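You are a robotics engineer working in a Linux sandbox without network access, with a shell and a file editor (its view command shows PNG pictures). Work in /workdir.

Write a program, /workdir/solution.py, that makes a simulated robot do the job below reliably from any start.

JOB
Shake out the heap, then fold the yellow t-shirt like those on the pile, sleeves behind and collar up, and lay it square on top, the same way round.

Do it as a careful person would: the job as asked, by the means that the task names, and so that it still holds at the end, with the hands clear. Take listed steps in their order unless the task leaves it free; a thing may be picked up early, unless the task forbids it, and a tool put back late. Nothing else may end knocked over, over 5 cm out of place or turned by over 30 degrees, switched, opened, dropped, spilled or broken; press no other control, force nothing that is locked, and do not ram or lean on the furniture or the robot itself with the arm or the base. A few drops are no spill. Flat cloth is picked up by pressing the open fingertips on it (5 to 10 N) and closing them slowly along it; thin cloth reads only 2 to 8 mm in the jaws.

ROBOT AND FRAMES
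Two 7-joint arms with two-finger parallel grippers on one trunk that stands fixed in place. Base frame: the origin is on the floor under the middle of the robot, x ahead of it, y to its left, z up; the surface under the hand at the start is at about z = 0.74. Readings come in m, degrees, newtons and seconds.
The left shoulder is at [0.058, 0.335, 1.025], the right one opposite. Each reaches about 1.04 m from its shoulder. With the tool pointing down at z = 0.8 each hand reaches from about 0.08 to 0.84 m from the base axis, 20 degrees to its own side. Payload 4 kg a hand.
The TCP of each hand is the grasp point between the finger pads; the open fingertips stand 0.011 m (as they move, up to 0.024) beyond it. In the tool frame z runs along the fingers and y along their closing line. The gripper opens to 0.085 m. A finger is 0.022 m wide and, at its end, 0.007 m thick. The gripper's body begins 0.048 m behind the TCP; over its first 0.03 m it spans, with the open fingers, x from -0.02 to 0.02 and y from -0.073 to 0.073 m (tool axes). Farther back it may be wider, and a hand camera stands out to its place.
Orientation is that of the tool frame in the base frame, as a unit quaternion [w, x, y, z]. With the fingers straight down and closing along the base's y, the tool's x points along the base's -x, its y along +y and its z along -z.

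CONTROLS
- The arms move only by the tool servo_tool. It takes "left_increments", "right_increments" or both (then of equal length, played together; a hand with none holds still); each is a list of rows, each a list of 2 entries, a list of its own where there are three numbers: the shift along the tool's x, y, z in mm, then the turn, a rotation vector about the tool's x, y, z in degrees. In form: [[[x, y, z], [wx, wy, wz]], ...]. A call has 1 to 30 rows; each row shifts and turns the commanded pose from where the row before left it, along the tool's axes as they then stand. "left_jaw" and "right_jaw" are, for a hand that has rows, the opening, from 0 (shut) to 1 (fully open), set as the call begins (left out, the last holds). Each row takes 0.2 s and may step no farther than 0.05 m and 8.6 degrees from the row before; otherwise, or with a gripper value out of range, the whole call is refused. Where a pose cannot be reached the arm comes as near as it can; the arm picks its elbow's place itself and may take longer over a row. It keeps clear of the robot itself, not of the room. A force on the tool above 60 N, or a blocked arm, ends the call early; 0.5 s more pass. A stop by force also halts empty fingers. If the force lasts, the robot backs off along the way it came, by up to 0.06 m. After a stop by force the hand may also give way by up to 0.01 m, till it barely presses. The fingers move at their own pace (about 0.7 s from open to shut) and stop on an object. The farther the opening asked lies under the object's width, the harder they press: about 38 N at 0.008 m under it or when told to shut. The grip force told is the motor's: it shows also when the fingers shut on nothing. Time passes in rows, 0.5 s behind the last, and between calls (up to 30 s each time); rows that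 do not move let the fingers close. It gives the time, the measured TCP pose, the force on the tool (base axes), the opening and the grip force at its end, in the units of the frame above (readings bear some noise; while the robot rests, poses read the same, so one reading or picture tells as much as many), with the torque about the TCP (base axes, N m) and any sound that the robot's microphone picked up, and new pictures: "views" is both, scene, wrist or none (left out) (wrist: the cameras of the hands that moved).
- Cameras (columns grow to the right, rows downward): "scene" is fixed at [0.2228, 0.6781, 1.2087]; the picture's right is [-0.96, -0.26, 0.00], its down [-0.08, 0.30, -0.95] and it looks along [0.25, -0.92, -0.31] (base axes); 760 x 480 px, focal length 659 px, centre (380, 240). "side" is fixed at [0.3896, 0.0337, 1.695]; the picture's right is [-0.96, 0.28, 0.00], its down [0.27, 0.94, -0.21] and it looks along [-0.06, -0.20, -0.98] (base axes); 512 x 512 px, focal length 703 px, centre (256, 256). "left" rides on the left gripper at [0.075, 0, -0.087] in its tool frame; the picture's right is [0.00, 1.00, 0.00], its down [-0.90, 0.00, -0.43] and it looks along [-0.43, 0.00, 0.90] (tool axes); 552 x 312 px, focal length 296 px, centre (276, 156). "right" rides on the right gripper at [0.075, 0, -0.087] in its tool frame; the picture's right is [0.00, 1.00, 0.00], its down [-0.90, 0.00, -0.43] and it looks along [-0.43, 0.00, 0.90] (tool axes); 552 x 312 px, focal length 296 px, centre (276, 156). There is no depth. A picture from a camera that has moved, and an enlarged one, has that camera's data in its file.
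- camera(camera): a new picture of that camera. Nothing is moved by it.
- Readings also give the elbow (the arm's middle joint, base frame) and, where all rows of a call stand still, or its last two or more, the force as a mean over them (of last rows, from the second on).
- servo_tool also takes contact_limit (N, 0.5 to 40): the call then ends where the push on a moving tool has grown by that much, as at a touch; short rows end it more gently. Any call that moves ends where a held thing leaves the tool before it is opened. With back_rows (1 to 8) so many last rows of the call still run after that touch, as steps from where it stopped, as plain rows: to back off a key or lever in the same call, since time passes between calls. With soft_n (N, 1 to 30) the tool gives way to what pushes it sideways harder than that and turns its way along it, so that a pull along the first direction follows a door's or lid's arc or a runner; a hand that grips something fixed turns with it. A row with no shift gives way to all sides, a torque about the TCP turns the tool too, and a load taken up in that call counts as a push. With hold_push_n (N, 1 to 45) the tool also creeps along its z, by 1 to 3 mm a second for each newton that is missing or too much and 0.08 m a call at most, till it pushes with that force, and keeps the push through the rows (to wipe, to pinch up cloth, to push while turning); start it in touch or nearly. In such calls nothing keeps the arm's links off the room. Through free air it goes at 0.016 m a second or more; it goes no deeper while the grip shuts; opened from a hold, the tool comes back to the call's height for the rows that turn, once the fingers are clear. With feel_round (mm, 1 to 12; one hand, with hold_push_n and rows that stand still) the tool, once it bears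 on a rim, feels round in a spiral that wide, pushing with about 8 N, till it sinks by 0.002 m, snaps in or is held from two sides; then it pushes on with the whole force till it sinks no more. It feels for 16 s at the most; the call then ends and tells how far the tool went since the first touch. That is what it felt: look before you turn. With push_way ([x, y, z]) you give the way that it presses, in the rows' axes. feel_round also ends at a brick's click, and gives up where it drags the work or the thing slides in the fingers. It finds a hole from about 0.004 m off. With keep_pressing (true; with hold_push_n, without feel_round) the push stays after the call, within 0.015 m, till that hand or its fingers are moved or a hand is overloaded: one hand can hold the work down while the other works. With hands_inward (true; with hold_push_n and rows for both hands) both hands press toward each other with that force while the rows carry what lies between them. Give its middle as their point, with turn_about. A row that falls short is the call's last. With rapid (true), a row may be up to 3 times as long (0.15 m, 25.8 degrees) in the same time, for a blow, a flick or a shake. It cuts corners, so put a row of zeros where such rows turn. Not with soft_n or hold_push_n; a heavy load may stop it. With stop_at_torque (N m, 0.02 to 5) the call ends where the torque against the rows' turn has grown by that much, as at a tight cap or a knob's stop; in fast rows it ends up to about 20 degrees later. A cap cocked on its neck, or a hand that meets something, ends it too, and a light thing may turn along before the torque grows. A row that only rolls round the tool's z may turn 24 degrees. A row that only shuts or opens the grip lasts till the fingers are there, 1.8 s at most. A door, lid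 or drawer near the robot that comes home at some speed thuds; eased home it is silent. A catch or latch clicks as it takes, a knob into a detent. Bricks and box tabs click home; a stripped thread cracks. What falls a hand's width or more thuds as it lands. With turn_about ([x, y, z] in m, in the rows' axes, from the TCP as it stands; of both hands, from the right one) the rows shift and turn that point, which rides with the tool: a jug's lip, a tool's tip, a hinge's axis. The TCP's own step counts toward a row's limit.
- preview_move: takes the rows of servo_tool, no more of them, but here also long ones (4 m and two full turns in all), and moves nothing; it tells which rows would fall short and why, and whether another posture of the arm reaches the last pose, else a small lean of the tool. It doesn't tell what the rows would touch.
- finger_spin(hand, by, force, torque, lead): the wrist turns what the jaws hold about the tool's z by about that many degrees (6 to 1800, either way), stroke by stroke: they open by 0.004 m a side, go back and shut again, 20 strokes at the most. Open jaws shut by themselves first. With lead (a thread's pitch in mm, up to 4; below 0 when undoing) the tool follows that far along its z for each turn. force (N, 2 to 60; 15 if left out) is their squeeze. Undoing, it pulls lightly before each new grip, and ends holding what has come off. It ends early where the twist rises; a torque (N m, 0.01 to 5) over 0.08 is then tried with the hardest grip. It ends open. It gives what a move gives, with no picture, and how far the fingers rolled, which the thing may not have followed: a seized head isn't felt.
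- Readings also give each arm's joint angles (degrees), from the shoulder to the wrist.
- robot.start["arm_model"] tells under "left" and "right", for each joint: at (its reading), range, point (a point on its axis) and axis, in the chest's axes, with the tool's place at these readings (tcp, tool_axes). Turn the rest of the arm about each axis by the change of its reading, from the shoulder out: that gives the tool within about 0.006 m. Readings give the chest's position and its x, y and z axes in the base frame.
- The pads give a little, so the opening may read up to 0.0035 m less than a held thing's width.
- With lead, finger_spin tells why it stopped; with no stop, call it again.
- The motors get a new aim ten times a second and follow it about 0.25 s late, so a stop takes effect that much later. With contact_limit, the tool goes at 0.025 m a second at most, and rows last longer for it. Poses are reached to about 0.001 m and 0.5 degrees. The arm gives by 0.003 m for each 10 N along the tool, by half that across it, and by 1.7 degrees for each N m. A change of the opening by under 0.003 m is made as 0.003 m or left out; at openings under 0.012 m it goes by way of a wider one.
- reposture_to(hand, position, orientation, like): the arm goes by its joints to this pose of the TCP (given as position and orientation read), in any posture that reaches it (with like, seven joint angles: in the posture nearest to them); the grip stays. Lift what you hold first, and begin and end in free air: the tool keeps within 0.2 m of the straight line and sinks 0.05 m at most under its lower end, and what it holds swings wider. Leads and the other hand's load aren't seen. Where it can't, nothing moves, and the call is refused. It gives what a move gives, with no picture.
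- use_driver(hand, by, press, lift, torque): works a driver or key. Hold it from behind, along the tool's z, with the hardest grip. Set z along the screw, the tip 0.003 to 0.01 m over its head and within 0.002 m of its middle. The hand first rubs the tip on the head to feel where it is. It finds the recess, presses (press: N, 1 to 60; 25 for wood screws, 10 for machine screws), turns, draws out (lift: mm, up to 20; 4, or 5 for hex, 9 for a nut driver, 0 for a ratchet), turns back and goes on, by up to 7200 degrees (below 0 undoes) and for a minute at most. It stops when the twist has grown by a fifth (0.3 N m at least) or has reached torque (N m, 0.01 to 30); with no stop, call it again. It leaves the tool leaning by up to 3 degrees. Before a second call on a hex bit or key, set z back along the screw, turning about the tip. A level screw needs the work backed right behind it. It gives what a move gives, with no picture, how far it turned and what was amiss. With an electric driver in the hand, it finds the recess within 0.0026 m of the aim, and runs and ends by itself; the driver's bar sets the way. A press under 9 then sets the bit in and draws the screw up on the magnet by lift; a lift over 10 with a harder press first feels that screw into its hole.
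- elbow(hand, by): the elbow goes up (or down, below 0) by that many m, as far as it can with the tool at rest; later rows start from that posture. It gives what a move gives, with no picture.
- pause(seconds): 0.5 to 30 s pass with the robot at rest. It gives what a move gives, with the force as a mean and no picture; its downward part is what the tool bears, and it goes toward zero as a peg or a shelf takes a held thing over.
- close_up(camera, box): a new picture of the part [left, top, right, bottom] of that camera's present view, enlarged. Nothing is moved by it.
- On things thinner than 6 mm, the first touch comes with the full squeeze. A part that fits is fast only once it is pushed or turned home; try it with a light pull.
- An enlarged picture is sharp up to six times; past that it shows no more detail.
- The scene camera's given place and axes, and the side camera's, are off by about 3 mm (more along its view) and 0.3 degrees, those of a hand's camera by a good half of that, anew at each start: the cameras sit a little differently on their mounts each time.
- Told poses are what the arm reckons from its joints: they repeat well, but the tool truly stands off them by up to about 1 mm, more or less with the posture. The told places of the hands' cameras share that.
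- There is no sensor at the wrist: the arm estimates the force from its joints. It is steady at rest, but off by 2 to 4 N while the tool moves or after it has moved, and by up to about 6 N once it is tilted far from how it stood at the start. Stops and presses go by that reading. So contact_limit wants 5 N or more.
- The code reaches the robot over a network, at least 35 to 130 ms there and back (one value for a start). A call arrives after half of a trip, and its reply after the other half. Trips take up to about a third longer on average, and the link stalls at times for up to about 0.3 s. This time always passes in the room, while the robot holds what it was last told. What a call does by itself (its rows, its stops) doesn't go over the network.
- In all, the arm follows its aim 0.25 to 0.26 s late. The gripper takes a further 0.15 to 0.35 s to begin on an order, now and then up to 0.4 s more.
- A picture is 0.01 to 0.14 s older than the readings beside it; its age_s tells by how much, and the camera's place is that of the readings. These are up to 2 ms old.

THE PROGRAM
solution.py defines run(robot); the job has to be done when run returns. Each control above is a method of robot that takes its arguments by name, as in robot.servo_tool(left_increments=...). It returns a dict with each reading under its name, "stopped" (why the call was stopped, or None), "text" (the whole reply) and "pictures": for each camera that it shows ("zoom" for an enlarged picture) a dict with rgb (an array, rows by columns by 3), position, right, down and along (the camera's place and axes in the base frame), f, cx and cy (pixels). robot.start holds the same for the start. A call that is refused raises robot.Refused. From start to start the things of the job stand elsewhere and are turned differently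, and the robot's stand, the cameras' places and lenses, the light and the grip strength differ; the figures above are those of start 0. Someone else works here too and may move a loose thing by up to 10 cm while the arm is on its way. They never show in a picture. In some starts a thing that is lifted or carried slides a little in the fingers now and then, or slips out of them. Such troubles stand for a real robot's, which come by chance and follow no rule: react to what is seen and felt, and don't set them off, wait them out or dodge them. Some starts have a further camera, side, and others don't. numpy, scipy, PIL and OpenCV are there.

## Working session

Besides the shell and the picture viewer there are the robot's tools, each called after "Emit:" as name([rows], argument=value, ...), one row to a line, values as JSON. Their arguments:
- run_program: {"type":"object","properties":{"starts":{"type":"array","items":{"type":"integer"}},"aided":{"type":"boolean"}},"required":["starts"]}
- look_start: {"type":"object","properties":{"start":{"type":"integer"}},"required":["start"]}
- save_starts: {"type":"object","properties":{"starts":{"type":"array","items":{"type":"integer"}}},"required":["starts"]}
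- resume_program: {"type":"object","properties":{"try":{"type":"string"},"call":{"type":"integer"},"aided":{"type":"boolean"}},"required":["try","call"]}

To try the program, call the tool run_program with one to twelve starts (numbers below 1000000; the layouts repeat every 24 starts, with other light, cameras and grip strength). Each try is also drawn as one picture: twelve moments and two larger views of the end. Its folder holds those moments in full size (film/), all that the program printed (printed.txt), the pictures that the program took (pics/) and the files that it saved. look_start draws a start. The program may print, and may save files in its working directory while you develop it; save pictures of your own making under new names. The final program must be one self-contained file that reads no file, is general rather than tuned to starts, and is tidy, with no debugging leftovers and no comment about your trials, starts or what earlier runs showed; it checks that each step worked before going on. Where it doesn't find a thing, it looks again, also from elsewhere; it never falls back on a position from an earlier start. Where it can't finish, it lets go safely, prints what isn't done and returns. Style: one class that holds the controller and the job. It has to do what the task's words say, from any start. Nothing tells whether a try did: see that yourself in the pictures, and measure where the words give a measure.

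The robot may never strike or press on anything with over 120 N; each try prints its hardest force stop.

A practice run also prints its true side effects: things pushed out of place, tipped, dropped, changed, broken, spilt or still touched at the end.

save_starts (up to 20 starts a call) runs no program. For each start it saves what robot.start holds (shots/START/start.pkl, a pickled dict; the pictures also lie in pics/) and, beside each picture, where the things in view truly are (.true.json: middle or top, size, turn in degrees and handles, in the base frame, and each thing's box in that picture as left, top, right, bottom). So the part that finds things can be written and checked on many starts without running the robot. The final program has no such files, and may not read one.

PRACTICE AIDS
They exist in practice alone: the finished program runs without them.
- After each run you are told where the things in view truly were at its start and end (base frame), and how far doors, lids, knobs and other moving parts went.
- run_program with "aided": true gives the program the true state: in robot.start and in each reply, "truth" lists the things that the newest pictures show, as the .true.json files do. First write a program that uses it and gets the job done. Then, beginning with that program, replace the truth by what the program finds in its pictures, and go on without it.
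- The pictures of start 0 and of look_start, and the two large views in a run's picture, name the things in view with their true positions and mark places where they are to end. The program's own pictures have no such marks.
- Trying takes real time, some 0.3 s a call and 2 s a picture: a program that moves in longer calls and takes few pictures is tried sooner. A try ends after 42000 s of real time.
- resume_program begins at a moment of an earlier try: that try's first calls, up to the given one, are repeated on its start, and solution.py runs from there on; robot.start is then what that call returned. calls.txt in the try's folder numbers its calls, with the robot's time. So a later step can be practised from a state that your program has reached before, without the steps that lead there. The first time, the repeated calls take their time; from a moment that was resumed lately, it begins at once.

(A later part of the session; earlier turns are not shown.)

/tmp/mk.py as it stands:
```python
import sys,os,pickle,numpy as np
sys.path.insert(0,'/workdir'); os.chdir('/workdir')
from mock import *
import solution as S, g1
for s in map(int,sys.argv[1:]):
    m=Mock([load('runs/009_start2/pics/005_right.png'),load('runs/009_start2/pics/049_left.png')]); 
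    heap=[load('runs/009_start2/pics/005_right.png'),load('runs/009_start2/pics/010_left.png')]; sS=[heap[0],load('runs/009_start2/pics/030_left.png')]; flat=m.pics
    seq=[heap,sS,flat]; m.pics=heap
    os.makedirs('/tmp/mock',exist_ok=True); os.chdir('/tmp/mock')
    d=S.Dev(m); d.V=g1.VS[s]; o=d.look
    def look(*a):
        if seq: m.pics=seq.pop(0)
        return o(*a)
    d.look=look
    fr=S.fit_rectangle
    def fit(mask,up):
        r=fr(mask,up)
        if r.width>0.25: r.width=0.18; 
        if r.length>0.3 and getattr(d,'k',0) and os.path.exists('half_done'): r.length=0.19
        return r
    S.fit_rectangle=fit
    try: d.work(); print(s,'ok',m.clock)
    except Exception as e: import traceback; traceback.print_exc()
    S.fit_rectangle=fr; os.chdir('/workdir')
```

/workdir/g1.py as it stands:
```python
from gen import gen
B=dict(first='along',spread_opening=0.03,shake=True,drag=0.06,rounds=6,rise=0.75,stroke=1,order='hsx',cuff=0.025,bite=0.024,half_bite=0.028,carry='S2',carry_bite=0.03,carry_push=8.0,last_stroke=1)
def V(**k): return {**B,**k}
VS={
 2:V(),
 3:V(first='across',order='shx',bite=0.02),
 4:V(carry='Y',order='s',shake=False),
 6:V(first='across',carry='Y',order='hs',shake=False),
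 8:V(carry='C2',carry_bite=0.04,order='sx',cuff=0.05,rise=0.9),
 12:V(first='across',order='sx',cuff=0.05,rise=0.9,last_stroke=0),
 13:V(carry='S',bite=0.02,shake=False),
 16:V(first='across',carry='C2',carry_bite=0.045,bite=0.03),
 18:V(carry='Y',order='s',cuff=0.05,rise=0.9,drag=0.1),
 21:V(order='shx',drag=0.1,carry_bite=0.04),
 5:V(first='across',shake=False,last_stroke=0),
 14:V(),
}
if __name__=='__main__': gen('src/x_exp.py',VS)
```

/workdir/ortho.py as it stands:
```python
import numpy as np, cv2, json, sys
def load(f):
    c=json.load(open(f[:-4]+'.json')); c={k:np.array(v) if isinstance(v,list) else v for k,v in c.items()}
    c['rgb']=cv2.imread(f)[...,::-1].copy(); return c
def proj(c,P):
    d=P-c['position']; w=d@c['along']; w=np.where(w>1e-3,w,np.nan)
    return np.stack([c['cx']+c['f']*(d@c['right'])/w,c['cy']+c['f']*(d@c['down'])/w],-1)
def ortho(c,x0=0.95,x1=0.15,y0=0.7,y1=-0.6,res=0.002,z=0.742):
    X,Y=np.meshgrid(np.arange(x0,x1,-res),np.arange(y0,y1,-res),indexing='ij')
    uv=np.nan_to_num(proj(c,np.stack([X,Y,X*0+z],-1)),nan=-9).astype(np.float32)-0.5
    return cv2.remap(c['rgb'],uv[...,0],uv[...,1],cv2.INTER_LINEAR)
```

```bash
cd /workdir && cat src/d_job.py src/z_dev.py src/x_exp.py gen.py
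```

```text
    # ------------------------------------------------------------------ shaking out

    @staticmethod
    def nearest_hand(*points):
        """The hand that reaches these points of the table most easily."""
        return min(HANDS, key=lambda hand: max(distance(point, SHOULDER[hand][:2]) for point in points))

    def crosswise(self, x, span):
        """Two points side by side in the middle of the working room."""
        return {hand: np.array([x, self.work_middle() + SIDE[hand] * span / 2]) for hand in HANDS}

    def share_out(self, first, second):
        """Which hand takes which of two points, or None if the two arms cannot take them."""
        for points in sorted(({LEFT: first, RIGHT: second}, {LEFT: second, RIGHT: first}), key=lambda pair: abs(bearing(pair))):
            try:
                self.plan_grips(points, first - second, self.crosswise(0.55, distance(first, second)))
            except Setback:
                continue
            if abs(bearing(points)) < 110:
                return points
        return None

    def trail(self, point, way, side):
        """Lift the shirt by one point, shake it and lay it out in a line toward one side."""
        middle, x = self.work_middle(), self.near + 0.22
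        start, end = np.array([x, middle - 0.2 * side]), np.array([x, middle + 0.22 * side])
        hand = self.nearest_hand(point, start, end)
        self.pinch({hand: point}, way, 0.035, {hand: end})
        self.lead([({hand: point}, 0.2), ({hand: (start + end) / 2}, 0.56)], 0.07)
        self.shake()
        self.lead([({hand: start}, 0.5), ({hand: end - [0, 0.04 * side]}, 0.08)], 0.06)
        self.lead([({hand: end}, 0.012)])
        self.let_go()

    def spread(self, points, most, start, end, hang, closing=None):
        """Lift the shirt by two points, draw it taut, shake it and lay it down along x, from start to end."""
        line, middle = points[LEFT] - points[RIGHT], (points[LEFT] + points[RIGHT]) / 2
        span, turn = np.linalg.norm(line), bearing(points)
        shaking, high = np.clip(start, self.near + 0.14, 0.6), hang + 0.13
        self.pinch(points, line if closing is None else closing, self.V["spread_opening"], self.crosswise(shaking, span))
        turning = [({hand: middle + SIDE[hand] * span / 2 * direction(90 + turn * share) for hand in HANDS}, 0.3 - 0.15 * share)
                   for share in np.linspace(1, 0, 2 + int(abs(turn) / 30))]
        self.lead(turning + [(self.crosswise(shaking, span), high)], 0.07)
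        span = self.stretch(max(most, span))
        self.note("span", span)
        self.lead([(self.crosswise(shaking, span), high)])
        if self.V["shake"] or most > 0.35:
            self.shake()
        drag = np.sign(end - start)
        self.lead([(self.crosswise(start, span), hang + 0.03), (self.crosswise(end - 0.09 * drag, span), 0.07)], 0.06)
        self.lead([(self.crosswise(end - 0.03 * drag, span), 0.025), (self.crosswise(end, span), 0.01)], 0.03)
        ends = self.crosswise(end, span)
        self.let_go()
        return ends

    def spread_by_hem(self, view, shirt):
        """Take the two corners of the hem and lay the shirt out with its collar toward the robot."""
        corners = []
        for side in (1, -1):
            way = unit(side * across(shirt.up) - shirt.up)
            near_hem = view["shirt"] & (shirt.local(MAP)[0] < 0.05 - shirt.length / 2)
            corners.append(tip(near_hem, way, 0.006) + shirt.up * 0.008 - side * across(shirt.up) * 0.012)
        points = self.share_out(*corners)
        self.show("hem", view, view["shirt"], corners, [shirt.corners()])
        if points is None:
            return None
        end = self.near + 0.035 + SHIRT_LENGTH
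        return self.spread(points, SHIRT_WIDTH - 0.035, end - SHIRT_LENGTH - self.V["drag"], end, SHIRT_LENGTH - 0.01)

    def spread_by_corners(self, view, held):
        """Take the two corners that lie farthest apart, but not the two that were held last."""
        corners = [(point - 0.017 * way, sharpness) for point, way, sharpness in self.find_corners(view["shirt"])
                   if not self.pile.covers(point, 0.035)]
        pairs = sorted(itertools.combinations(corners, 2), key=lambda pair: -np.hypot(*(pair[0][0] - pair[1][0]) * (1, 1.12)) - pair[0][1] - pair[1][1])
        self.show("corners", view, view["shirt"], [c[0] for c in corners], [[pairs[0][0][0], pairs[0][1][0]]])
        for (first, _), (second, _) in pairs[:6]:
            if held and all(min(distance(point, other) for other in held.values()) < 0.06 for point in (first, second)):
                continue
            points = self.share_out(first, second) if distance(first, second) > 0.14 else None
            if points:
                closing = across(first - second) if self.V["first"] == "across" else None
                return self.spread(points, SLEEVE_SPAN + 0.02, self.near + 0.44, self.near + 0.08, 0.3, closing)
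        return None

    def toss(self, view):
        """Lift the shirt by one of its outermost corners and lay it out toward the other side."""
        middle = MAP[view["shirt"]].mean(0)
        corners = sorted(self.find_corners(view["shirt"]), key=lambda corner: -distance(corner[0], middle))[:3]
        point, way, _ = corners[self.chance.integers(len(corners))]
        self.trail(point - 0.017 * way, way, -1.0 if point[1] > middle[1] else 1.0)

    def lies_flat(self, view, shirt):
        """Whether the body and the shoulders are spread out to their full size."""
        along, aside = shirt.local(outline(view["shirt"]))
        below_top = shirt.length / 2 - along
        flanks = (along > 0.025 - shirt.length / 2) & (below_top > 0.2)
        neck = aside[below_top < 0.014]
        shoulders = [(side * aside[abs(below_top - 0.06) < 0.004]).max() for side in (1, -1)]
        self.sleeves = [(side * aside).max() for side in (1, -1)]
        self.note("flat?", shirt, abs(abs(aside[flanks]) - shirt.width / 2).max(), neck.min(), neck.max(), np.array(shoulders), np.array(self.sleeves))
        return (abs(shirt.length - SHIRT_LENGTH) < 0.025 and abs(abs(aside[flanks]) - shirt.width / 2).max() < 0.02
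                and abs(neck.min() + neck.max()) < 0.04 and np.ptp(neck) < 0.17 and min(shoulders) > 0.115)

    def shake_out(self):
        """Spread the shirt until it lies flat on its face, collar toward the robot."""
        held, laid = None, None
        for _ in range(self.V["rounds"]):
            view = self.look()
            shirt = self.find_hem(view, laid)
            if shirt and shirt.up[0] < -0.9 and self.lies_flat(view, shirt):
                if area(view["blue"]) < 0.0005:
                    return view, shirt
                shirt, held = None, None
                self.toss(view)
                continue
            laid = None
            try:
                if shirt and self.spread_by_hem(view, shirt):
                    held, laid = None, np.array([-1.0, 0.0])
                else:
                    held = self.spread_by_corners(view, held)
                    if not held:
                        self.toss(view)
            except Setback as setback:
                self.note("setback", setback)
                self.put_down()
        raise GiveUp("the shirt could not be shaken out flat")

    def put_down(self):
        """Lay whatever is still in the fingers on the table and let go."""
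        self.holding = {hand for hand in self.holding if self.width(hand) > 0.0005}
        if self.holding:
            places = {hand: self.tips(hand) for hand in self.holding}
            shift = np.array([self.near + 0.25, self.work_middle()]) - np.mean(list(places.values()), axis=0)[:2]
            routes = {hand: [(np.r_[place[:2], max(place[2], TABLE_Z + 0.3)], None), (above(place[:2] + shift, 0.3), None),
                             (above(place[:2] + shift, 0.02), None)] for hand, place in places.items()}
            for hand in set(HANDS) - self.holding:
                self.travel({hand: [(self.tips(hand) + [0, 0, 0.1], None), self.park_pose(hand, self.work_middle())]}, 0.1, {hand: OPEN})
            self.travel(routes)
            self.let_go()

    # ------------------------------------------------------------------ folding

    def turn_over(self, moves, bite, height=0.004, landing=0.012):
        """Pinch edges and lay them over a crease; moves gives each hand's (edge point, where that point is to lie)."""
        way = unit(sum(goal - edge for edge, goal in moves.values()))
        starts = {hand: edge + way * bite / 2 for hand, (edge, _) in moves.items()}
        ends = {hand: goal - way * bite for hand, (_, goal) in moves.items()}
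        self.pinch(starts, way, bite, ends, height)
        radius = np.mean([distance(starts[hand], ends[hand]) for hand in moves]) / 2
        self.lead([({hand: starts[hand] + (ends[hand] - starts[hand]) * (1 - np.cos(angle)) / 2 for hand in moves},
                    height + (landing - height) * angle / np.pi + self.V["rise"] * radius * np.sin(angle))
                   for angle in np.linspace(0, np.pi, 7 + int(radius / 0.025))[1:]])
        self.let_go(way * (bite + 0.012) * self.V["stroke"])

    def fold_side(self, view, shirt, side):
        """Fold the hem's corner and the sleeve of one side onto the back."""
        out, crease = side * across(shirt.up), self.pile.width / 2 - 0.003
        for part in self.V["order"]:
            along, aside = shirt.local(MAP)
            zone = {"h": abs(along + shirt.length / 2 - 0.018) < 0.006, "s": along > 0, "x": along < 1}[part]
            beyond = view["shirt"] & zone & (side * aside > crease + 0.016)
            if area(beyond) < 0.00004:
                continue
            edge = tip(beyond, out, 0.003)
            if part == "s":
                edge = tip(beyond & (abs(along - shirt.local(edge)[0] + self.V["cuff"]) < 0.005), out, 0.003)
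            elif part == "x":
                edge = tip(beyond & (along > 0.012 - shirt.length / 2), out, 0.003)
            goal = edge - 2 * out * (side * shirt.local(edge)[1] - crease)
            self.show(f"pre_{part}", view, view["shirt"], [edge, goal], [Rectangle(shirt.middle, shirt.up, shirt.length, 2 * crease).corners()])
            bite = self.V["bite"]
            if part == "x":
                goal = goal - out * 0.02
            self.turn_over({self.nearest_hand(edge, goal): (edge, goal)}, bite, landing=0.016 if part == "s" else 0.012)
            before, view = view, self.look()
            shirt = self.follow(shirt, before["shirt"], view["shirt"], lambda along, aside: side * aside < 0.06)
            self.note(part, shirt)
        return view, shirt

    def end_points(self, view, shirt, way, aside):
        """For each hand, the point of the outline at one end, so far to its side of the middle."""
        left = across(shirt.up) * np.sign(across(shirt.up)[1])
        offset = (MAP - shirt.middle) @ left
        return {hand: tip(view["shirt"] & (abs(offset - SIDE[hand] * aside) < 0.006), way, 0.003) for hand in HANDS}

    def fold_in_half(self, view, strip):
        """Lay the hem onto the shoulders."""
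        crease = strip.length / 2 - self.pile.length + 0.008
        way = strip.up if self.V["carry"] == "S" else -strip.up
        edges = self.end_points(view, strip, way, strip.width / 2 - 0.017)
        moves = {hand: (edge, edge - 2 * strip.up * (strip.local(edge)[0] - crease)) for hand, edge in edges.items()}
        self.show("prehalf", view, view["shirt"], [p for m in moves.values() for p in m], [strip.corners()])
        self.turn_over(moves, self.V["half_bite"], 0.008, 0.022)
        view = self.look()
        return view, fit_rectangle(view["shirt"], -strip.up if self.V["carry"] == "S" else strip.up)

    def stack(self, view, folded):
        """Lift the folded shirt by its crease and lay it on the pile, collar first."""
        pile, rise, bite = self.pile, self.pile_top - TABLE_Z, self.V["carry_bite"]
        mode = self.V["carry"]
        way = folded.up if mode in ("C2", "Y") else -folded.up
        aside = folded.width / 2 - 0.018
        edges = self.end_points(view, folded, way, aside)
        points = {hand: edge - way * bite / 2 for hand, edge in edges.items()}
        hang = np.mean([(edge - folded.middle) @ way for edge in edges.values()]) + folded.length / 2 - bite
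        self.show("carry", view, view["shirt"], points.values(), [folded.corners()])

        def on_pile(along):
            return {hand: pile.point(along, SIDE[hand] * aside) for hand in HANDS}

        half = pile.length / 2
        self.pinch(points, way, bite, on_pile(half), 0.01, self.V["carry_push"])
        lifted = {hand: point - way * hang * 0.5 for hand, point in points.items()}
        if mode in ("S", "S2"):
            end = -half + bite * 0.7
            first, course = end + hang + 0.015, [(on_pile(end + 0.03), rise + 0.045), (on_pile(end), rise + 0.018)]
        elif mode == "C2":
            end = half - (folded.length - hang)
            first, course = end - hang - 0.015, [(on_pile(end - 0.03), rise + 0.045), (on_pile(end), rise + 0.018)]
        else:
            end = half - (folded.length - hang)
            upper = end + half
            first = -half + (hang - upper) + 0.0
            course = [(on_pile(-half - 0.015), rise + upper + 0.005), (on_pile(-half + 0.4 * upper), rise + 0.8 * upper), (on_pile(end - 0.03), rise + 0.05), (on_pile(end), rise + 0.018)]
        self.lead([(lifted, hang * 0.75), (lifted, hang + rise + 0.04), (on_pile(first), hang + rise + 0.04)])
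        self.robot.camera(camera="scene")
        self.lead([(on_pile(first), hang + rise + 0.005)] + course, 0.025)
        self.robot.camera(camera="scene")
        self.let_go(pile.up * (bite + 0.01) * (-1 if mode in ("S", "S2") else 1) * self.V["last_stroke"])

    def work(self):
        self.survey()
        self.note(self.near, self.far, self.right_end, self.left_end, self.pile, self.pile_top, self.work_middle())
        view, shirt = self.shake_out()
        self.keep("flat")
        for side in (-1, 1):
            view, shirt = self.fold_side(view, shirt, side)
        self.keep("strip")
        if self.V["carry"] == "Y":
            folded = Rectangle(shirt.middle, shirt.up, shirt.length, self.pile.width)
        else:
            view, folded = self.fold_in_half(view, fit_rectangle(view["shirt"], shirt.up))
        self.note(folded)
        self.keep("half")
        self.stack(view, folded)
        picture = self.picture_from(RIGHT, self.over_pile(self.pile.middle))
        picture = self.enlarge(RIGHT, picture, Rectangle(self.pile.middle, self.pile.up, 0.26, 0.26).corners(), self.pile_top)
        self.final(picture)

import time, pickle, json
class Dev(Folder):
    def __init__(self, robot):
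        self.t0 = time.time(); self.k = 0; self.truths = {}
        self.logf = open("log.txt", "w")
        self.reading = robot.start
        outer = self
        class Spy:
            start = robot.start; Refused = robot.Refused; n = 0
            def __getattr__(s, name):
                def call(**kw):
                    r = getattr(robot, name)(**kw); s.n += 1
                    for t in r.get("truth") or []: outer.truths[t["name"]] = t
                    odd = {k: v for k, v in r.items() if not k.startswith(("left_", "right_", "chest", "left joints", "right joints")) and k not in ("text", "clock", "pictures", "truth") and v is not None and "times" not in k}
                    if "clock" in r:
                        f = lambda v, n=3: " ".join(f"{x:.{n}f}" for x in v)
                        outer.log(f"#{s.n} {name} rows={len(kw.get('left_increments') or kw.get('right_increments') or [])}", {k: v for k, v in kw.items() if "incr" not in k and k not in ("position", "orientation", "like")}, *[f"| {h[0]} {f(r[h+'_position'],4)} F {f(r[h+'_contact_force'],1)} w {r[h+'_width']*1000:.1f}" for h in HANDS if h + "_increments" in kw], odd or "", clock=r["clock"])
                    return r
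                return call
        super().__init__(Spy())
    def log(self, *a, clock=None):
        print(f"[{time.time()-self.t0:5.0f} {clock or self.reading.get('clock', 0):5.1f}]", *a, file=self.logf, flush=True)
    def note(self, *a):
        self.log("NOTE", *[np.round(x, 3) if isinstance(x, (np.ndarray, float)) else x for x in a])
    def keep(self, name, **things):
        self.k += 1
        state = {k: v for k, v in vars(self).items() if k not in ("robot", "logf", "reading", "on_table", "aim", "t0", "chance")}
        state["pile"] = vars(self.pile)
        pickle.dump(dict(state=state, call=self.robot.n, **things), open(f"k{self.k:02d}_{name}.pkl", "wb"))
    def show(self, name, view, mask=None, points=(), lines=()):
        self.k += 1
        img = cv2.resize(view["image"][..., ::-1], None, fx=2, fy=2, interpolation=cv2.INTER_CUBIC)
        px = lambda p: tuple((cell_of(p[:2])[::-1] * 2 + 0.5).round().astype(int).tolist())
        cv2.imwrite(f"r{self.k:02d}_{name}.png", self.crop(img))
        if mask is not None:
            cs, _ = cv2.findContours(mask.astype(np.uint8), cv2.RETR_LIST, cv2.CHAIN_APPROX_NONE)
            cv2.drawContours(img, [c * 2 for c in cs], -1, (255, 0, 255), 1)
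        for l in lines: cv2.polylines(img, [np.array([px(p) for p in l])], True, (0, 255, 0), 1)
        for p in points: cv2.circle(img, px(p), 6, (0, 0, 255), 2)
        t = self.truths.get("yellow t-shirt")
        if t:
            for p, s in zip(t["own_corners"] + [t["neck"]], "HhSsN"): cv2.putText(img, s, px(np.array(p) + [-0.006, 0.006, 0]), 0, 0.6, (255, 255, 0), 2)
            self.log("TRUTH", name, {k: v for k, v in t.items() if k not in ("name", "corners")})
        cv2.imwrite(f"s{self.k:02d}_{name}.png", self.crop(img))
    def final(self, picture):
        img = cv2.resize(self.from_above(picture, self.pile_top + 0.005)[0][..., ::-1], None, fx=2, fy=2, interpolation=cv2.INTER_CUBIC)
        px = lambda p: (cell_of(p)[..., ::-1] * 2 + 0.5).round().astype(np.int32)
        cv2.polylines(img, [px(self.pile.corners())], True, (0, 255, 0), 1)
        cv2.imwrite("s99_end.png", cv2.getRectSubPix(img, (300, 300), tuple(map(float, px(self.pile.middle)))))
        self.log("TRUTH end", self.truths.get("yellow t-shirt"))
        self.robot.camera(camera="scene")
    def crop(self, img):
        r0, c0 = (cell_of([self.far + 0.02, self.left_end + 0.02]) * 2).astype(int).clip(0)
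        r1, c1 = (cell_of([self.near - 0.02, getattr(self, "crop_y", self.left_end - 0.78)]) * 2).astype(int)
        return img[r0:r1, c0:c1]

STARTS = @STARTS@
VARIANTS = @VARIANTS@

def run(robot):
    d = Dev(robot)
    key = min(STARTS, key=lambda s: distance(STARTS[s], robot.start["left_position"]))
    d.V = VARIANTS[key]; d.note("start", key, d.V)
    try:
        d.work()
    except Exception:
        import traceback
        d.log(traceback.format_exc()); print(traceback.format_exc()[-80:])
import pickle,sys
def gen(src, variants):
    st={s:[round(float(v),4) for v in pickle.load(open(f'/workdir/shots/{s}/start.pkl','rb'))['left_position']] for s in variants}
    open('/workdir/src/y_gen.py','w').write(open(src).read().replace('@STARTS@',repr(st)).replace('@VARIANTS@',repr(variants)))
```

```bash
cd /workdir && ls runs/009_start2/pics/ | grep png; cat mock.py; cat off.py; cat t6.py; cat mm.py
```

```text
000_left.png
000_right.png
000_scene.png
000_side.png
005_left.png
005_right.png
007_right.png
010_right.png
011_zoom.png
023_scene.png
030_left.png
031_zoom.png
042_scene.png
049_left.png
050_zoom.png
051_zoom.png
059_scene.png
064_left.png
072_scene.png
076_left.png
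084_scene.png
088_left.png
096_scene.png
100_left.png
107_scene.png
111_left.png
112_zoom.png
"""kinematic smoke test: static picture of the table, no physics"""
import sys, os, pickle, numpy as np, cv2
from scipy.spatial.transform import Rotation as Rot
from ortho import load, proj
import kin
class Mock:
    class Refused(Exception): pass
    def __init__(s, pics):
        s.start=pickle.load(open('/workdir/shots/0/start.pkl','rb')); s.pics=pics; s.clock=0
        s.pose={h:(np.array(s.start[h+'_position']),Rot.from_quat(np.roll(s.start[h+'_orientation'],-1))) for h in('left','right')}
        s.q={h:np.array(s.start[h+'_joint angles']) for h in s.pose}; s.w=dict(left=.085,right=.085); s.check=True
    def render(s,h):
        p,R=s.pose[h]; c=dict(position=p+R.apply([.075,0,-.087]),right=R.apply([0,1,0]),down=R.apply([-.902,0,-.431]),along=R.apply([-.431,0,.902]),f=296.,cx=276.,cy=156.)
        u,v=np.meshgrid(np.arange(552)+.5,np.arange(312)+.5); d=c['along']+((u-276)/296)[...,None]*c['right']+((v-156)/296)[...,None]*c['down']
        P=c['position']+d*((0.76-c['position'][2])/np.minimum(d[...,2],-1e-3))[...,None]
        out=np.full((312,552,3),120,np.uint8)
        for q in s.pics:
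            uv=np.nan_to_num(proj(q,P),nan=-9).astype(np.float32); o=cv2.remap(q['rgb'],uv[...,0],uv[...,1],1,borderMode=cv2.BORDER_REPLICATE); ok=(uv[...,0]>0)&(uv[...,0]<552)&(uv[...,1]>0)&(uv[...,1]<230); out[ok]=o[ok]
        c['rgb']=out; return c
    def reply(s,hs=()):
        r=dict(stopped=None,text='',clock=s.clock,pictures={h:s.render(h) for h in hs})
        r['truth']=[dict(name='yellow t-shirt',own_corners=[[.40,.0,.75],[.40,.27,.75],[.68,.33,.75],[.68,-.06,.75]],neck=[.72,.135,.75],lies_open=0.9)]
        for h,(p,R) in s.pose.items(): r.update({h+'_position':p.tolist(),h+'_orientation':np.roll(R.as_quat(),1).tolist(),h+'_width':s.w[h],h+'_contact_force':[0,0,0]})
        return r
    def servo_tool(s,**k):
        hs=[h for h in s.pose if h+'_increments' in k]; m=3 if k.get('rapid') else 1
        assert len({len(k[h+'_increments']) for h in hs})==1
        for h in hs:
            assert 1<=len(k[h+'_increments'])<=30
            p,R=s.pose[h]
            for d,w in k[h+'_increments']:
                assert np.linalg.norm(d)<=50*m and np.linalg.norm(w)<=8.6*m,(d,w)
                p=p+R.apply(np.array(d)/1000); R=R*Rot.from_rotvec(w,degrees=True)
                if s.check:
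                    s.q[h],e,a=kin.ik(h,p,R,s.q[h])
                    if e>.003 or a>1: print('IK',h,p.round(3),round(e,3),round(a,1),s.q[h].round())
            s.pose[h]=(p,R)
            if h+'_jaw' in k: assert 0<=k[h+'_jaw']<=1; s.w[h]=max(.085*k[h+'_jaw'],.003)
        s.clock+=.2*len(k[hs[0]+'_increments'])+.6
        return s.reply(hs if k.get('views') else ())
    def reposture_to(s,hand,position,orientation,like):
        s.pose[hand]=(np.array(position),Rot.from_quat(np.roll(orientation,-1))); s.q[hand]=kin.ik(hand,*s.pose[hand],like)[0]; return s.reply()
    def camera(s,camera): return dict(pictures={camera:s.render(camera if camera in s.pose else 'left')})
    def close_up(s,camera,box): return dict(pictures={'zoom':s.render(camera)})
    def pause(s,seconds): return s.reply()
if __name__=='__main__':
    m=Mock([load(f) for f in sys.argv[2:]]); m.start['left_position']=pickle.load(open(f'/workdir/shots/{sys.argv[1]}/start.pkl','rb'))['left_position']; m.pose['left']=(np.array(m.start['left_position']),m.pose['left'][1])
    import solution
    os.makedirs('/tmp/mock',exist_ok=True); os.chdir('/tmp/mock'); solution.run(m); print('clock',m.clock)
"""offline: rebuild views of earlier runs"""
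import pickle, glob, re, numpy as np, cv2, os
from ortho import load
import solution as S
def folder(run):
    st=pickle.load(open(sorted(glob.glob(f'runs/{run}/k*.pkl'))[0],'rb'))['state']
    f=S.Folder.__new__(S.Folder); vars(f).update({k:st[k] for k in('near','far','left_end','right_end')})
    p=st['pile']
    f.pile=S.Rectangle(np.array(p['middle']),np.array(p['up']),p['length'],p['width']); f.pile_top=st.get('pile_top',0.79)
    x,y=S.MAP[...,0],S.MAP[...,1]; f.on_table=(x>f.near)&(x<f.far)&(y>f.right_end)&(y<f.left_end)
    return f
def looks(run):
    """(number, wide picture, [zooms])"""
    out=[]
    for p in sorted(glob.glob(f'runs/{run}/pics/*.png')):
        n=int(os.path.basename(p)[:3])
        if n<8 or 'scene' in p or 'side' in p: continue
        if 'zoom' in p:
            if out: out[-1][2].append(p)
        else: out.append((n,p,[]))
    return out
from off import *
import g1
for s in [2,3,4,6,8,12,13,16,18,21,22,11]:
    run=f'009_start{s}'; f=folder(run); f.V=g1.B
    n,w,z=looks(run)[0]; v=f.find_shirt(load(z[0])); got=[]
    f.spread=lambda pts,*a:(got.append(pts),pts)[1]; f.show=lambda *a:None
    f.spread_by_corners(v,None)
    t=eval([l for l in open(f'runs/{run}/log.txt') if 'TRUTH heap' in l][0].split('heap')[1])['own_corners']
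    print(s,round(f.near,2),round(S.distance(got[0]['left'],t[3][:2]),3),round(S.distance(got[0]['right'],t[2][:2]),3),round(S.bearing(got[0])),end=' | ')
"""rows of debug pictures cropped round the cloth: mm.py PX pattern run..."""
import sys, glob, cv2, numpy as np, re
px=int(sys.argv[1]); pat=re.compile(sys.argv[2]); half=int(sys.argv[3]); cols=int(sys.argv[4]); rows=[]
def crop(f):
    i=cv2.imread(f); a=np.log(cv2.GaussianBlur(i,(0,0),2).astype(np.float32)+2); m=((a[...,1]-a[...,0])>0.55).astype(np.uint8)
    if '99_end' in f: c=(i.shape[1]/2,i.shape[0]/2); h=150
    else:
        m[:,-60:]=0; n,l,st,ce=cv2.connectedComponentsWithStats(m); k=1+np.argmax(st[1:,4]); c=(st[k,0]+st[k,2]/2,st[k,1]+st[k,3]/2); h=half
    o=cv2.resize(cv2.getRectSubPix(i,(2*h,2*h),c),(px,px),interpolation=cv2.INTER_AREA)
    o=np.clip(o*min(2.0,200/np.percentile(o[...,2],97)),0,255).astype(np.uint8)
    cv2.putText(o,f.split('start')[1].replace('/',' ')[:-4],(2,12),0,0.42,(255,255,255),1); return o
ims=[]
for r in sys.argv[5:]:
    row=[crop(f) for f in sorted(glob.glob(f'runs/{r}/[rs][0-9]*.png')) if pat.search(f.split('/')[-1])]
    if cols<=0: rows.append(row)
    else: ims+=row
if cols>0: rows=[ims[i:i+cols] for i in range(0,len(ims),cols)]
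n=max(map(len,rows)); cv2.imwrite('v/m.png',np.vstack([np.hstack(r+[np.zeros((px,px,3),np.uint8)]*(n-len(r))) for r in rows]))
```

```bash
cd /workdir && sed -i 's#010_left.png#010_right.png#' /tmp/mk.py && sed -i 's/\* (1, 1.12))/* (1, 1.05))/' src/d_job.py && python3 g1.py && sh mk.sh src/y_gen.py && python3 t6.py; echo; timeout 500 python3 /tmp/mk.py 2 4 8 13 2>&1 | tail -30
```

```text
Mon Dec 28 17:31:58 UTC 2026
2 0.31 0.011 0.013 39 | 3 0.31 0.047 0.015 46 | 4 0.36 0.045 0.009 24 | 6 0.21 0.045 0.007 60 | 8 0.31 0.051 0.01 50 | 12 0.26 0.048 0.008 45 | 13 0.21 0.046 0.009 50 | 16 0.36 0.008 0.01 45 | 18 0.31 0.047 0.015 30 | 21 0.21 0.045 0.009 67 | 22 0.31 0.007 0.009 28 | 11 0.21 0.044 0.009 39 | 
solution.Setback: the arms would meet
Traceback (most recent call last):
  File "/tmp/mk.py", line 22, in <module>
    try: d.work(); print(s,'ok',m.clock)
         ~~~~~~^^
  File "/workdir/solution.py", line 853, in work
    self.stack(view, folded)
    ~~~~~~~~~~^^^^^^^^^^^^^^
  File "/workdir/solution.py", line 820, in stack
    self.pinch(points, way, bite, on_pile(half), 0.01, self.V["carry_push"])
    ~~~~~~~~~~^^^^^^^^^^^^^^^^^^^^^^^^^^^^^^^^^^^^^^^^^^^^^^^^^^^^^^^^^^^^^^
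  File "/workdir/solution.py", line 362, in pinch
    self.twist, tilts = self.plan_grips(points, closing, goals)
                        ~~~~~~~~~~~~~~~^^^^^^^^^^^^^^^^^^^^^^^^
  File "/workdir/solution.py", line 357, in plan_grips
    raise Setback("the arms would meet")
solution.Setback: the arms would meet
4 ok 98.39999999999999
8 ok 143.99999999999997
IK right [0.734 0.028 0.84 ] 0.005 1.1 [  25.   81.  122.    2. -136.   95. -110.]
IK right [0.734 0.028 0.875] 0.008 1.7 [  25.   78.  133.    2. -147.   97. -110.]
IK right [ 0.695 -0.016  0.899] 0.006 1.2 [  24.   76.  136.    2. -147.  108.  -98.]
IK right [ 0.654 -0.062  0.922] 0.01 1.9 [  23.   76.  165.    5. -175.  117.  -85.]
IK right [ 0.612 -0.108  0.945] 0.062 2.5 [  20.   73.  166.    2. -175.  117.  -72.]
IK right [ 0.57  -0.154  0.968] 0.119 1.7 [  18.   72.  168.    2. -175.  117.  -58.]
IK right [ 0.528 -0.2    0.991] 0.175 0.8 [  15.   70.  169.    2. -175.  117.  -43.]
IK right [ 0.486 -0.247  1.015] 0.228 1.3 [  11.   67.  170.    2. -175.  117.  -28.]
IK right [ 0.444 -0.293  1.038] 0.276 2.9 [   6.   65.  172.    2. -175.  117.  -11.]
IK right [ 0.402 -0.339  1.061] 0.319 5.0 [  -0.   62.  173.    2. -175.  117.    8.]
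IK right [ 0.36  -0.385  1.084] 0.352 7.4 [  -9.   58.  174.    2. -175.  117.   28.]
```

```bash
cd /workdir && timeout 500 python3 /tmp/mk.py 2 2>&1 | head -30; grep -a NOTE /tmp/mock/log.txt | tail; tail -5 /tmp/mock/log.txt
```

```text
Traceback (most recent call last):
  File "/tmp/mk.py", line 22, in <module>
    try: d.work(); print(s,'ok',m.clock)
         ~~~~~~^^
  File "/workdir/solution.py", line 853, in work
    self.stack(view, folded)
    ~~~~~~~~~~^^^^^^^^^^^^^^
  File "/workdir/solution.py", line 820, in stack
    self.pinch(points, way, bite, on_pile(half), 0.01, self.V["carry_push"])
    ~~~~~~~~~~^^^^^^^^^^^^^^^^^^^^^^^^^^^^^^^^^^^^^^^^^^^^^^^^^^^^^^^^^^^^^^
  File "/workdir/solution.py", line 362, in pinch
    self.twist, tilts = self.plan_grips(points, closing, goals)
                        ~~~~~~~~~~~~~~~^^^^^^^^^^^^^^^^^^^^^^^^
  File "/workdir/solution.py", line 357, in plan_grips
    raise Setback("the arms would meet")
solution.Setback: the arms would meet
[    3  30.8] NOTE flat? R([0.49  0.117] 179.8 L0.265 W0.284) 0.005 -0.192 0.118 [0.17  0.162] [0.226 0.218]
[    4  40.0] NOTE span 0.255
[    5  51.6] NOTE flat? R([0.576 0.099] -179.3 L0.381 W0.290) 0.008 -0.071 0.073 [0.173 0.189] [0.216 0.23 ]
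[    6  64.6] NOTE h R([0.576 0.099] -179.3 L0.381 W0.290)
[    7  77.8] NOTE s R([0.576 0.099] -179.3 L0.381 W0.290)
[    8  91.2] NOTE x R([0.576 0.099] -179.3 L0.381 W0.290)
[    9 104.2] NOTE h R([0.576 0.099] -179.3 L0.381 W0.290)
[   10 117.2] NOTE s R([0.576 0.099] -179.3 L0.381 W0.290)
[   11 130.4] NOTE x R([0.576 0.099] -179.3 L0.381 W0.290)
[   12 146.4] NOTE R([0.577 0.105] 179.8 L0.382 W0.180)
[   12 143.6] #105 servo_tool rows=6 {} | l 0.3440 0.1842 0.8753 F 0.0 0.0 0.0 w 18.0 | r 0.3373 0.0285 0.8754 F 0.0 0.0 0.0 w 18.0 
[   12 145.6] #106 servo_tool rows=7 {'rapid': True, 'left_jaw': 1.0, 'right_jaw': 1.0} | l 0.3750 0.1150 1.3408 F 0.0 0.0 0.0 w 85.0 | r 0.3600 -0.3850 1.0840 F 0.0 0.0 0.0 w 85.0 
[   12 146.4] #107 servo_tool rows=1 {'views': 'wrist'} | l 0.3750 0.1150 1.3408 F 0.0 0.0 0.0 w 85.0 
[   12 146.4] NOTE R([0.577 0.105] 179.8 L0.382 W0.180)
[   12 146.4] TRUTH carry {'own_corners': [[0.4, 0.0, 0.75], [0.4, 0.27, 0.75], [0.68, 0.33, 0.75], [0.68, -0.06, 0.75]], 'neck': [0.72, 0.135, 0.75], 'lies_open': 0.9}
```

Emit:
run_program(starts=[2,3,4,6,8,12,13,16,18,21,5,14], aided=true)

```text
start 2: the program ran to its end; ended at 242 s after 112 calls; force stops 0; side effects: none; picture: runs/010_start2/film.png
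truly, at the start (base frame, m): yellow t-shirt middle [0.604, 0.017, 0.774], its own corners (two of the hem, then the upper outer ends) [[0.503, -0.008, 0.742], [0.597, -0.015, 0.741], [0.682, -0.041, 0.743], [0.564, 0.113, 0.741]], the middle of its top edge [0.7, 0.063, 0.751], 23% lying open; folded yellow t-shirt middle [0.489, -0.303, 0.778], turned -78.0 degrees; folded yellow t-shirt middle [0.492, -0.296, 0.758], turned -79.0 degrees; pile board middle [0.492, -0.3, 0.744], turned -78.0 degrees
truly, at the end (base frame, m): yellow t-shirt middle [0.497, -0.286, 0.789], its own corners (two of the hem, then the upper outer ends) [[0.501, -0.1, 0.742], [0.415, -0.167, 0.742], [0.505, -0.379, 0.795], [0.459, -0.223, 0.792]], the middle of its top edge [0.512, -0.433, 0.753], 39% lying open; folded yellow t-shirt middle [0.489, -0.303, 0.778], turned -78.0 degrees; folded yellow t-shirt middle [0.492, -0.296, 0.758], turned -79.0 degrees; pile board middle [0.492, -0.3, 0.744], turned -78.0 degrees

start 3: the program ran to its end; ended at 118 s after 53 calls; force stops 0; side effects: child tee is still touched; picture: runs/010_start3/film.png
truly, at the start (base frame, m): yellow t-shirt middle [0.531, 0.027, 0.774], its own corners (two of the hem, then the upper outer ends) [[0.428, 0.01, 0.742], [0.522, -0.005, 0.741], [0.604, -0.037, 0.743], [0.499, 0.125, 0.741]], the middle of its top edge [0.63, 0.065, 0.751], 23% lying open; folded yellow t-shirt middle [0.631, -0.268, 0.778], turned -111.0 degrees; folded yellow t-shirt middle [0.631, -0.268, 0.758], turned -113.0 degrees; pile board middle [0.635, -0.268, 0.744], turned -112.0 degrees
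truly, at the end (base frame, m): yellow t-shirt middle [0.54, 0.113, 0.747], its own corners (two of the hem, then the upper outer ends) [[0.739, 0.187, 0.757], [0.723, 0.025, 0.762], [0.475, 0.015, 0.741], [0.466, 0.147, 0.763]], the middle of its top edge [0.365, 0.115, 0.742], 63% lying open; folded yellow t-shirt middle [0.631, -0.268, 0.758], turned -113.0 degrees; folded yellow t-shirt middle [0.631, -0.268, 0.778], turned -111.0 degrees; pile board middle [0.635, -0.268, 0.744], turned -112.0 degrees
oth is not in the fingers")
<run_path>.Setback: the cloth is not in the fingers

start 4: the program ran to its end; ended at 158 s after 71 calls; force stops 0; side effects: none; picture: runs/010_start4/film.png
truly, at the start (base frame, m): yellow t-shirt middle [0.555, 0.062, 0.774], its own corners (two of the hem, then the upper outer ends) [[0.453, 0.084, 0.742], [0.535, 0.036, 0.741], [0.601, -0.024, 0.743], [0.561, 0.166, 0.741]], the middle of its top edge [0.662, 0.062, 0.751], 23% lying open; folded yellow t-shirt middle [0.566, -0.266, 0.778], turned -95.0 degrees; folded yellow t-shirt middle [0.569, -0.263, 0.758], turned -96.0 degrees; pile board middle [0.57, -0.264, 0.744], turned -95.0 degrees
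truly, at the end (base frame, m): yellow t-shirt middle [0.584, -0.29, 0.794], its own corners (two of the hem, then the upper outer ends) [[0.71, -0.241, 0.742], [0.659, -0.337, 0.749], [0.527, -0.385, 0.75], [0.511, -0.177, 0.79]], the middle of its top edge [0.637, -0.255, 0.804], 32% lying open; folded yellow t-shirt middle [0.566, -0.266, 0.778], turned -95.0 degrees; folded yellow t-shirt middle [0.569, -0.263, 0.758], turned -96.0 degrees; pile board middle [0.57, -0.264, 0.744], turned -95.0 degrees

start 6: the program ran to its end; ended at 154 s after 77 calls; force stops 0; side effects: none; picture: runs/010_start6/film.png
truly, at the start (base frame, m): yellow t-shirt middle [0.513, 0.025, 0.774], its own corners (two of the hem, then the upper outer ends) [[0.417, -0.015, 0.742], [0.511, -0.008, 0.741], [0.599, -0.02, 0.743], [0.459, 0.114, 0.741]], the middle of its top edge [0.6, 0.086, 0.751], 23% lying open; folded yellow t-shirt middle [0.457, -0.295, 0.778], turned -97.0 degrees; folded yellow t-shirt middle [0.459, -0.293, 0.758], turned -98.0 degrees; pile board middle [0.46, -0.294, 0.744], turned -97.0 degrees
truly, at the end (base frame, m): yellow t-shirt middle [0.438, 0.081, 0.748], its own corners (two of the hem, then the upper outer ends) [[0.624, 0.11, 0.756], [0.614, 0.066, 0.759], [0.374, 0.027, 0.763], [0.373, 0.148, 0.762]], the middle of its top edge [0.261, 0.064, 0.742], 52% lying open; folded yellow t-shirt middle [0.457, -0.295, 0.778], turned -97.0 degrees; folded yellow t-shirt middle [0.459, -0.293, 0.758], turned -98.0 degrees; pile board middle [0.46, -0.294, 0.744], turned -97.0 degrees
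   raise Setback("the arms would meet")
<run_path>.Setback: the arms would meet

start 8: the program ran to its end; ended at 203 s after 102 calls; force stops 0; side effects: none; picture: runs/010_start8/film.png
truly, at the start (base frame, m): yellow t-shirt middle [0.622, 0.042, 0.774], its own corners (two of the hem, then the upper outer ends) [[0.52, 0.018, 0.742], [0.615, 0.01, 0.741], [0.7, -0.016, 0.743], [0.583, 0.138, 0.741]], the middle of its top edge [0.718, 0.087, 0.751], 22% lying open; folded yellow t-shirt middle [0.582, -0.26, 0.778], turned -100.0 degrees; folded yellow t-shirt middle [0.584, -0.259, 0.758], turned -101.0 degrees; pile board middle [0.586, -0.259, 0.744], turned -100.0 degrees
truly, at the end (base frame, m): yellow t-shirt middle [0.451, -0.253, 0.761], its own corners (two of the hem, then the upper outer ends) [[0.338, -0.128, 0.745], [0.569, -0.085, 0.742], [0.473, -0.255, 0.757], [0.431, -0.365, 0.761]], the middle of its top edge [0.481, -0.397, 0.742], 35% lying open; folded yellow t-shirt middle [0.582, -0.26, 0.778], turned -100.0 degrees; folded yellow t-shirt middle [0.584, -0.259, 0.758], turned -101.0 degrees; pile board middle [0.586, -0.259, 0.744], turned -100.0 degrees

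start 12: the program ran to its end; ended at 85 s after 38 calls; force stops 0; side effects: none; picture: runs/010_start12/film.png
truly, at the start (base frame, m): yellow t-shirt middle [0.544, 0.018, 0.774], its own corners (two of the hem, then the upper outer ends) [[0.441, 0.001, 0.742], [0.535, -0.014, 0.741], [0.617, -0.046, 0.743], [0.512, 0.116, 0.741]], the middle of its top edge [0.643, 0.056, 0.751], 23% lying open; folded yellow t-shirt middle [0.538, -0.252, 0.778], turned -91.0 degrees; folded yellow t-shirt middle [0.542, -0.25, 0.758], turned -93.0 degrees; pile board middle [0.542, -0.251, 0.744], turned -92.0 degrees
truly, at the end (base frame, m): yellow t-shirt middle [0.487, 0.099, 0.745], its own corners (two of the hem, then the upper outer ends) [[0.678, 0.23, 0.742], [0.673, -0.037, 0.748], [0.408, -0.028, 0.741], [0.403, 0.236, 0.741]], the middle of its top edge [0.311, 0.099, 0.742], 91% lying open; folded yellow t-shirt middle [0.538, -0.252, 0.778], turned -91.0 degrees; folded yellow t-shirt middle [0.542, -0.25, 0.758], turned -93.0 degrees; pile board middle [0.542, -0.251, 0.744], turned -92.0 degrees
alueError: zero-size array to reduction operation maximum which has no identity

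start 13: the program ran to its end; ended at 232 s after 111 calls; force stops 0; side effects: none; picture: runs/010_start13/film.png
truly, at the start (base frame, m): yellow t-shirt middle [0.531, -0.044, 0.774], its own corners (two of the hem, then the upper outer ends) [[0.43, -0.069, 0.742], [0.524, -0.076, 0.741], [0.609, -0.102, 0.743], [0.491, 0.052, 0.741]], the middle of its top edge [0.627, 0.002, 0.751], 23% lying open; folded yellow t-shirt middle [0.558, -0.279, 0.778], turned -79.0 degrees; folded yellow t-shirt middle [0.56, -0.272, 0.758], turned -81.0 degrees; pile board middle [0.561, -0.276, 0.744], turned -80.0 degrees
truly, at the end (base frame, m): yellow t-shirt middle [0.546, -0.285, 0.799], its own corners (two of the hem, then the upper outer ends) [[0.677, -0.215, 0.776], [0.686, -0.311, 0.8], [0.523, -0.318, 0.794], [0.468, -0.237, 0.798]], the middle of its top edge [0.589, -0.261, 0.795], 34% lying open; folded yellow t-shirt middle [0.554, -0.279, 0.778], turned -78.0 degrees; folded yellow t-shirt middle [0.557, -0.272, 0.758], turned -80.0 degrees; pile board middle [0.561, -0.276, 0.744], turned -80.0 degrees

start 16: the program ran to its end; ended at 184 s after 88 calls; force stops 0; side effects: none; picture: runs/010_start16/film.png
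truly, at the start (base frame, m): yellow t-shirt middle [0.627, 0.001, 0.774], its own corners (two of the hem, then the upper outer ends) [[0.529, -0.034, 0.742], [0.624, -0.031, 0.741], [0.711, -0.048, 0.743], [0.578, 0.092, 0.741]], the middle of its top edge [0.718, 0.057, 0.751], 23% lying open; folded yellow t-shirt middle [0.557, -0.315, 0.778], turned -99.0 degrees; folded yellow t-shirt middle [0.559, -0.313, 0.758], turned -100.0 degrees; pile board middle [0.56, -0.314, 0.744], turned -99.0 degrees
truly, at the end (base frame, m): yellow t-shirt middle [0.607, 0.076, 0.75], its own corners (two of the hem, then the upper outer ends) [[0.787, 0.173, 0.742], [0.768, 0.052, 0.756], [0.584, 0.072, 0.776], [0.559, 0.144, 0.741]], the middle of its top edge [0.433, 0.036, 0.747], 51% lying open; folded yellow t-shirt middle [0.557, -0.315, 0.778], turned -99.0 degrees; folded yellow t-shirt middle [0.559, -0.313, 0.758], turned -100.0 degrees; pile board middle [0.56, -0.314, 0.744], turned -99.0 degrees
the shirt has lost its shape")
<run_path>.Setback: the shirt has lost its shape

start 18: the program ran to its end; ended at 164 s after 72 calls; force stops 0; side effects: none; picture: runs/010_start18/film.png
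truly, at the start (base frame, m): yellow t-shirt middle [0.523, 0.037, 0.774], its own corners (two of the hem, then the upper outer ends) [[0.42, 0.048, 0.742], [0.507, 0.009, 0.741], [0.578, -0.044, 0.743], [0.519, 0.14, 0.741]], the middle of its top edge [0.63, 0.048, 0.751], 23% lying open; folded yellow t-shirt middle [0.567, -0.262, 0.778], turned -91.0 degrees; folded yellow t-shirt middle [0.57, -0.26, 0.758], turned -93.0 degrees; pile board middle [0.57, -0.261, 0.744], turned -92.0 degrees
truly, at the end (base frame, m): yellow t-shirt middle [0.58, -0.276, 0.791], its own corners (two of the hem, then the upper outer ends) [[0.696, -0.273, 0.752], [0.681, -0.323, 0.75], [0.541, -0.45, 0.746], [0.557, -0.201, 0.804]], the middle of its top edge [0.628, -0.257, 0.813], 37% lying open; folded yellow t-shirt middle [0.567, -0.262, 0.778], turned -91.0 degrees; folded yellow t-shirt middle [0.57, -0.26, 0.758], turned -93.0 degrees; pile board middle [0.57, -0.261, 0.744], turned -92.0 degrees

start 21: the program ran to its end; ended at 211 s after 93 calls; force stops 0; side effects: none; picture: runs/010_start21/film.png
truly, at the start (base frame, m): yellow t-shirt middle [0.552, 0.013, 0.774], its own corners (two of the hem, then the upper outer ends) [[0.463, -0.041, 0.742], [0.556, -0.02, 0.741], [0.644, -0.019, 0.743], [0.486, 0.093, 0.741]], the middle of its top edge [0.631, 0.085, 0.751], 22% lying open; folded yellow t-shirt middle [0.512, -0.292, 0.778], turned -59.0 degrees; folded yellow t-shirt middle [0.512, -0.29, 0.758], turned -61.0 degrees; pile board middle [0.514, -0.289, 0.744], turned -60.0 degrees
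truly, at the end (base frame, m): yellow t-shirt middle [0.437, 0.072, 0.756], its own corners (two of the hem, then the upper outer ends) [[0.434, 0.245, 0.749], [0.524, 0.164, 0.751], [0.429, -0.081, 0.768], [0.38, 0.192, 0.741]], the middle of its top edge [0.441, 0.004, 0.742], 34% lying open; folded yellow t-shirt middle [0.512, -0.292, 0.778], turned -59.0 degrees; folded yellow t-shirt middle [0.512, -0.29, 0.758], turned -61.0 degrees; pile board middle [0.514, -0.289, 0.744], turned -60.0 degrees
 be shaken out flat")
<run_path>.GiveUp: the shirt could not be shaken out flat

start 5: the program ran to its end; ended at 239 s after 111 calls; force stops 0; side effects: none; picture: runs/010_start5/film.png
truly, at the start (base frame, m): yellow t-shirt middle [0.652, -0.287, 0.774], its own corners (two of the hem, then the upper outer ends) [[0.552, -0.317, 0.742], [0.647, -0.319, 0.741], [0.733, -0.34, 0.743], [0.607, -0.194, 0.741]], the middle of its top edge [0.745, -0.235, 0.751], 22% lying open; folded yellow t-shirt middle [0.624, -0.517, 0.778], turned -77.0 degrees; folded yellow t-shirt middle [0.626, -0.51, 0.758], turned -79.0 degrees; pile board middle [0.627, -0.515, 0.744], turned -78.0 degrees
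truly, at the end (base frame, m): yellow t-shirt middle [0.66, -0.518, 0.781], its own corners (two of the hem, then the upper outer ends) [[0.68, -0.36, 0.742], [0.499, -0.419, 0.744], [0.742, -0.506, 0.752], [0.743, -0.662, 0.743]], the middle of its top edge [0.629, -0.658, 0.758], 44% lying open; folded yellow t-shirt middle [0.616, -0.518, 0.778], turned -78.0 degrees; folded yellow t-shirt middle [0.619, -0.512, 0.758], turned -79.0 degrees; pile board middle [0.627, -0.515, 0.744], turned -78.0 degrees

start 14: the program ran to its end; ended at 114 s after 48 calls; force stops 0; side effects: none; picture: runs/010_start14/film.png
truly, at the start (base frame, m): yellow t-shirt middle [0.655, 0.341, 0.774], its own corners (two of the hem, then the upper outer ends) [[0.554, 0.315, 0.742], [0.648, 0.309, 0.741], [0.733, 0.284, 0.743], [0.614, 0.436, 0.741]], the middle of its top edge [0.751, 0.388, 0.751], 23% lying open; folded yellow t-shirt middle [0.659, 0.026, 0.778], turned -114.0 degrees; folded yellow t-shirt middle [0.659, 0.027, 0.758], turned -116.0 degrees
truly, at the end (base frame, m): yellow t-shirt middle [0.647, 0.42, 0.747], its own corners (two of the hem, then the upper outer ends) [[0.824, 0.451, 0.749], [0.84, 0.299, 0.75], [0.585, 0.273, 0.741], [0.594, 0.561, 0.741]], the middle of its top edge [0.473, 0.425, 0.742], 80% lying open
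alueError: zero-size array to reduction operation maximum which has no identity
```

```bash
cd /workdir && python3 mm.py 150 '^r|s99' 235 0 010_start2 010_start3 010_start4 010_start6 010_start8 010_start12 && cp v/m.png v/m1.png && python3 mm.py 150 '^r|s99' 235 0 010_start13 010_start16 010_start18 010_start21 010_start5 010_start14 && cp v/m.png v/m2.png
```

```text
(no output)
```

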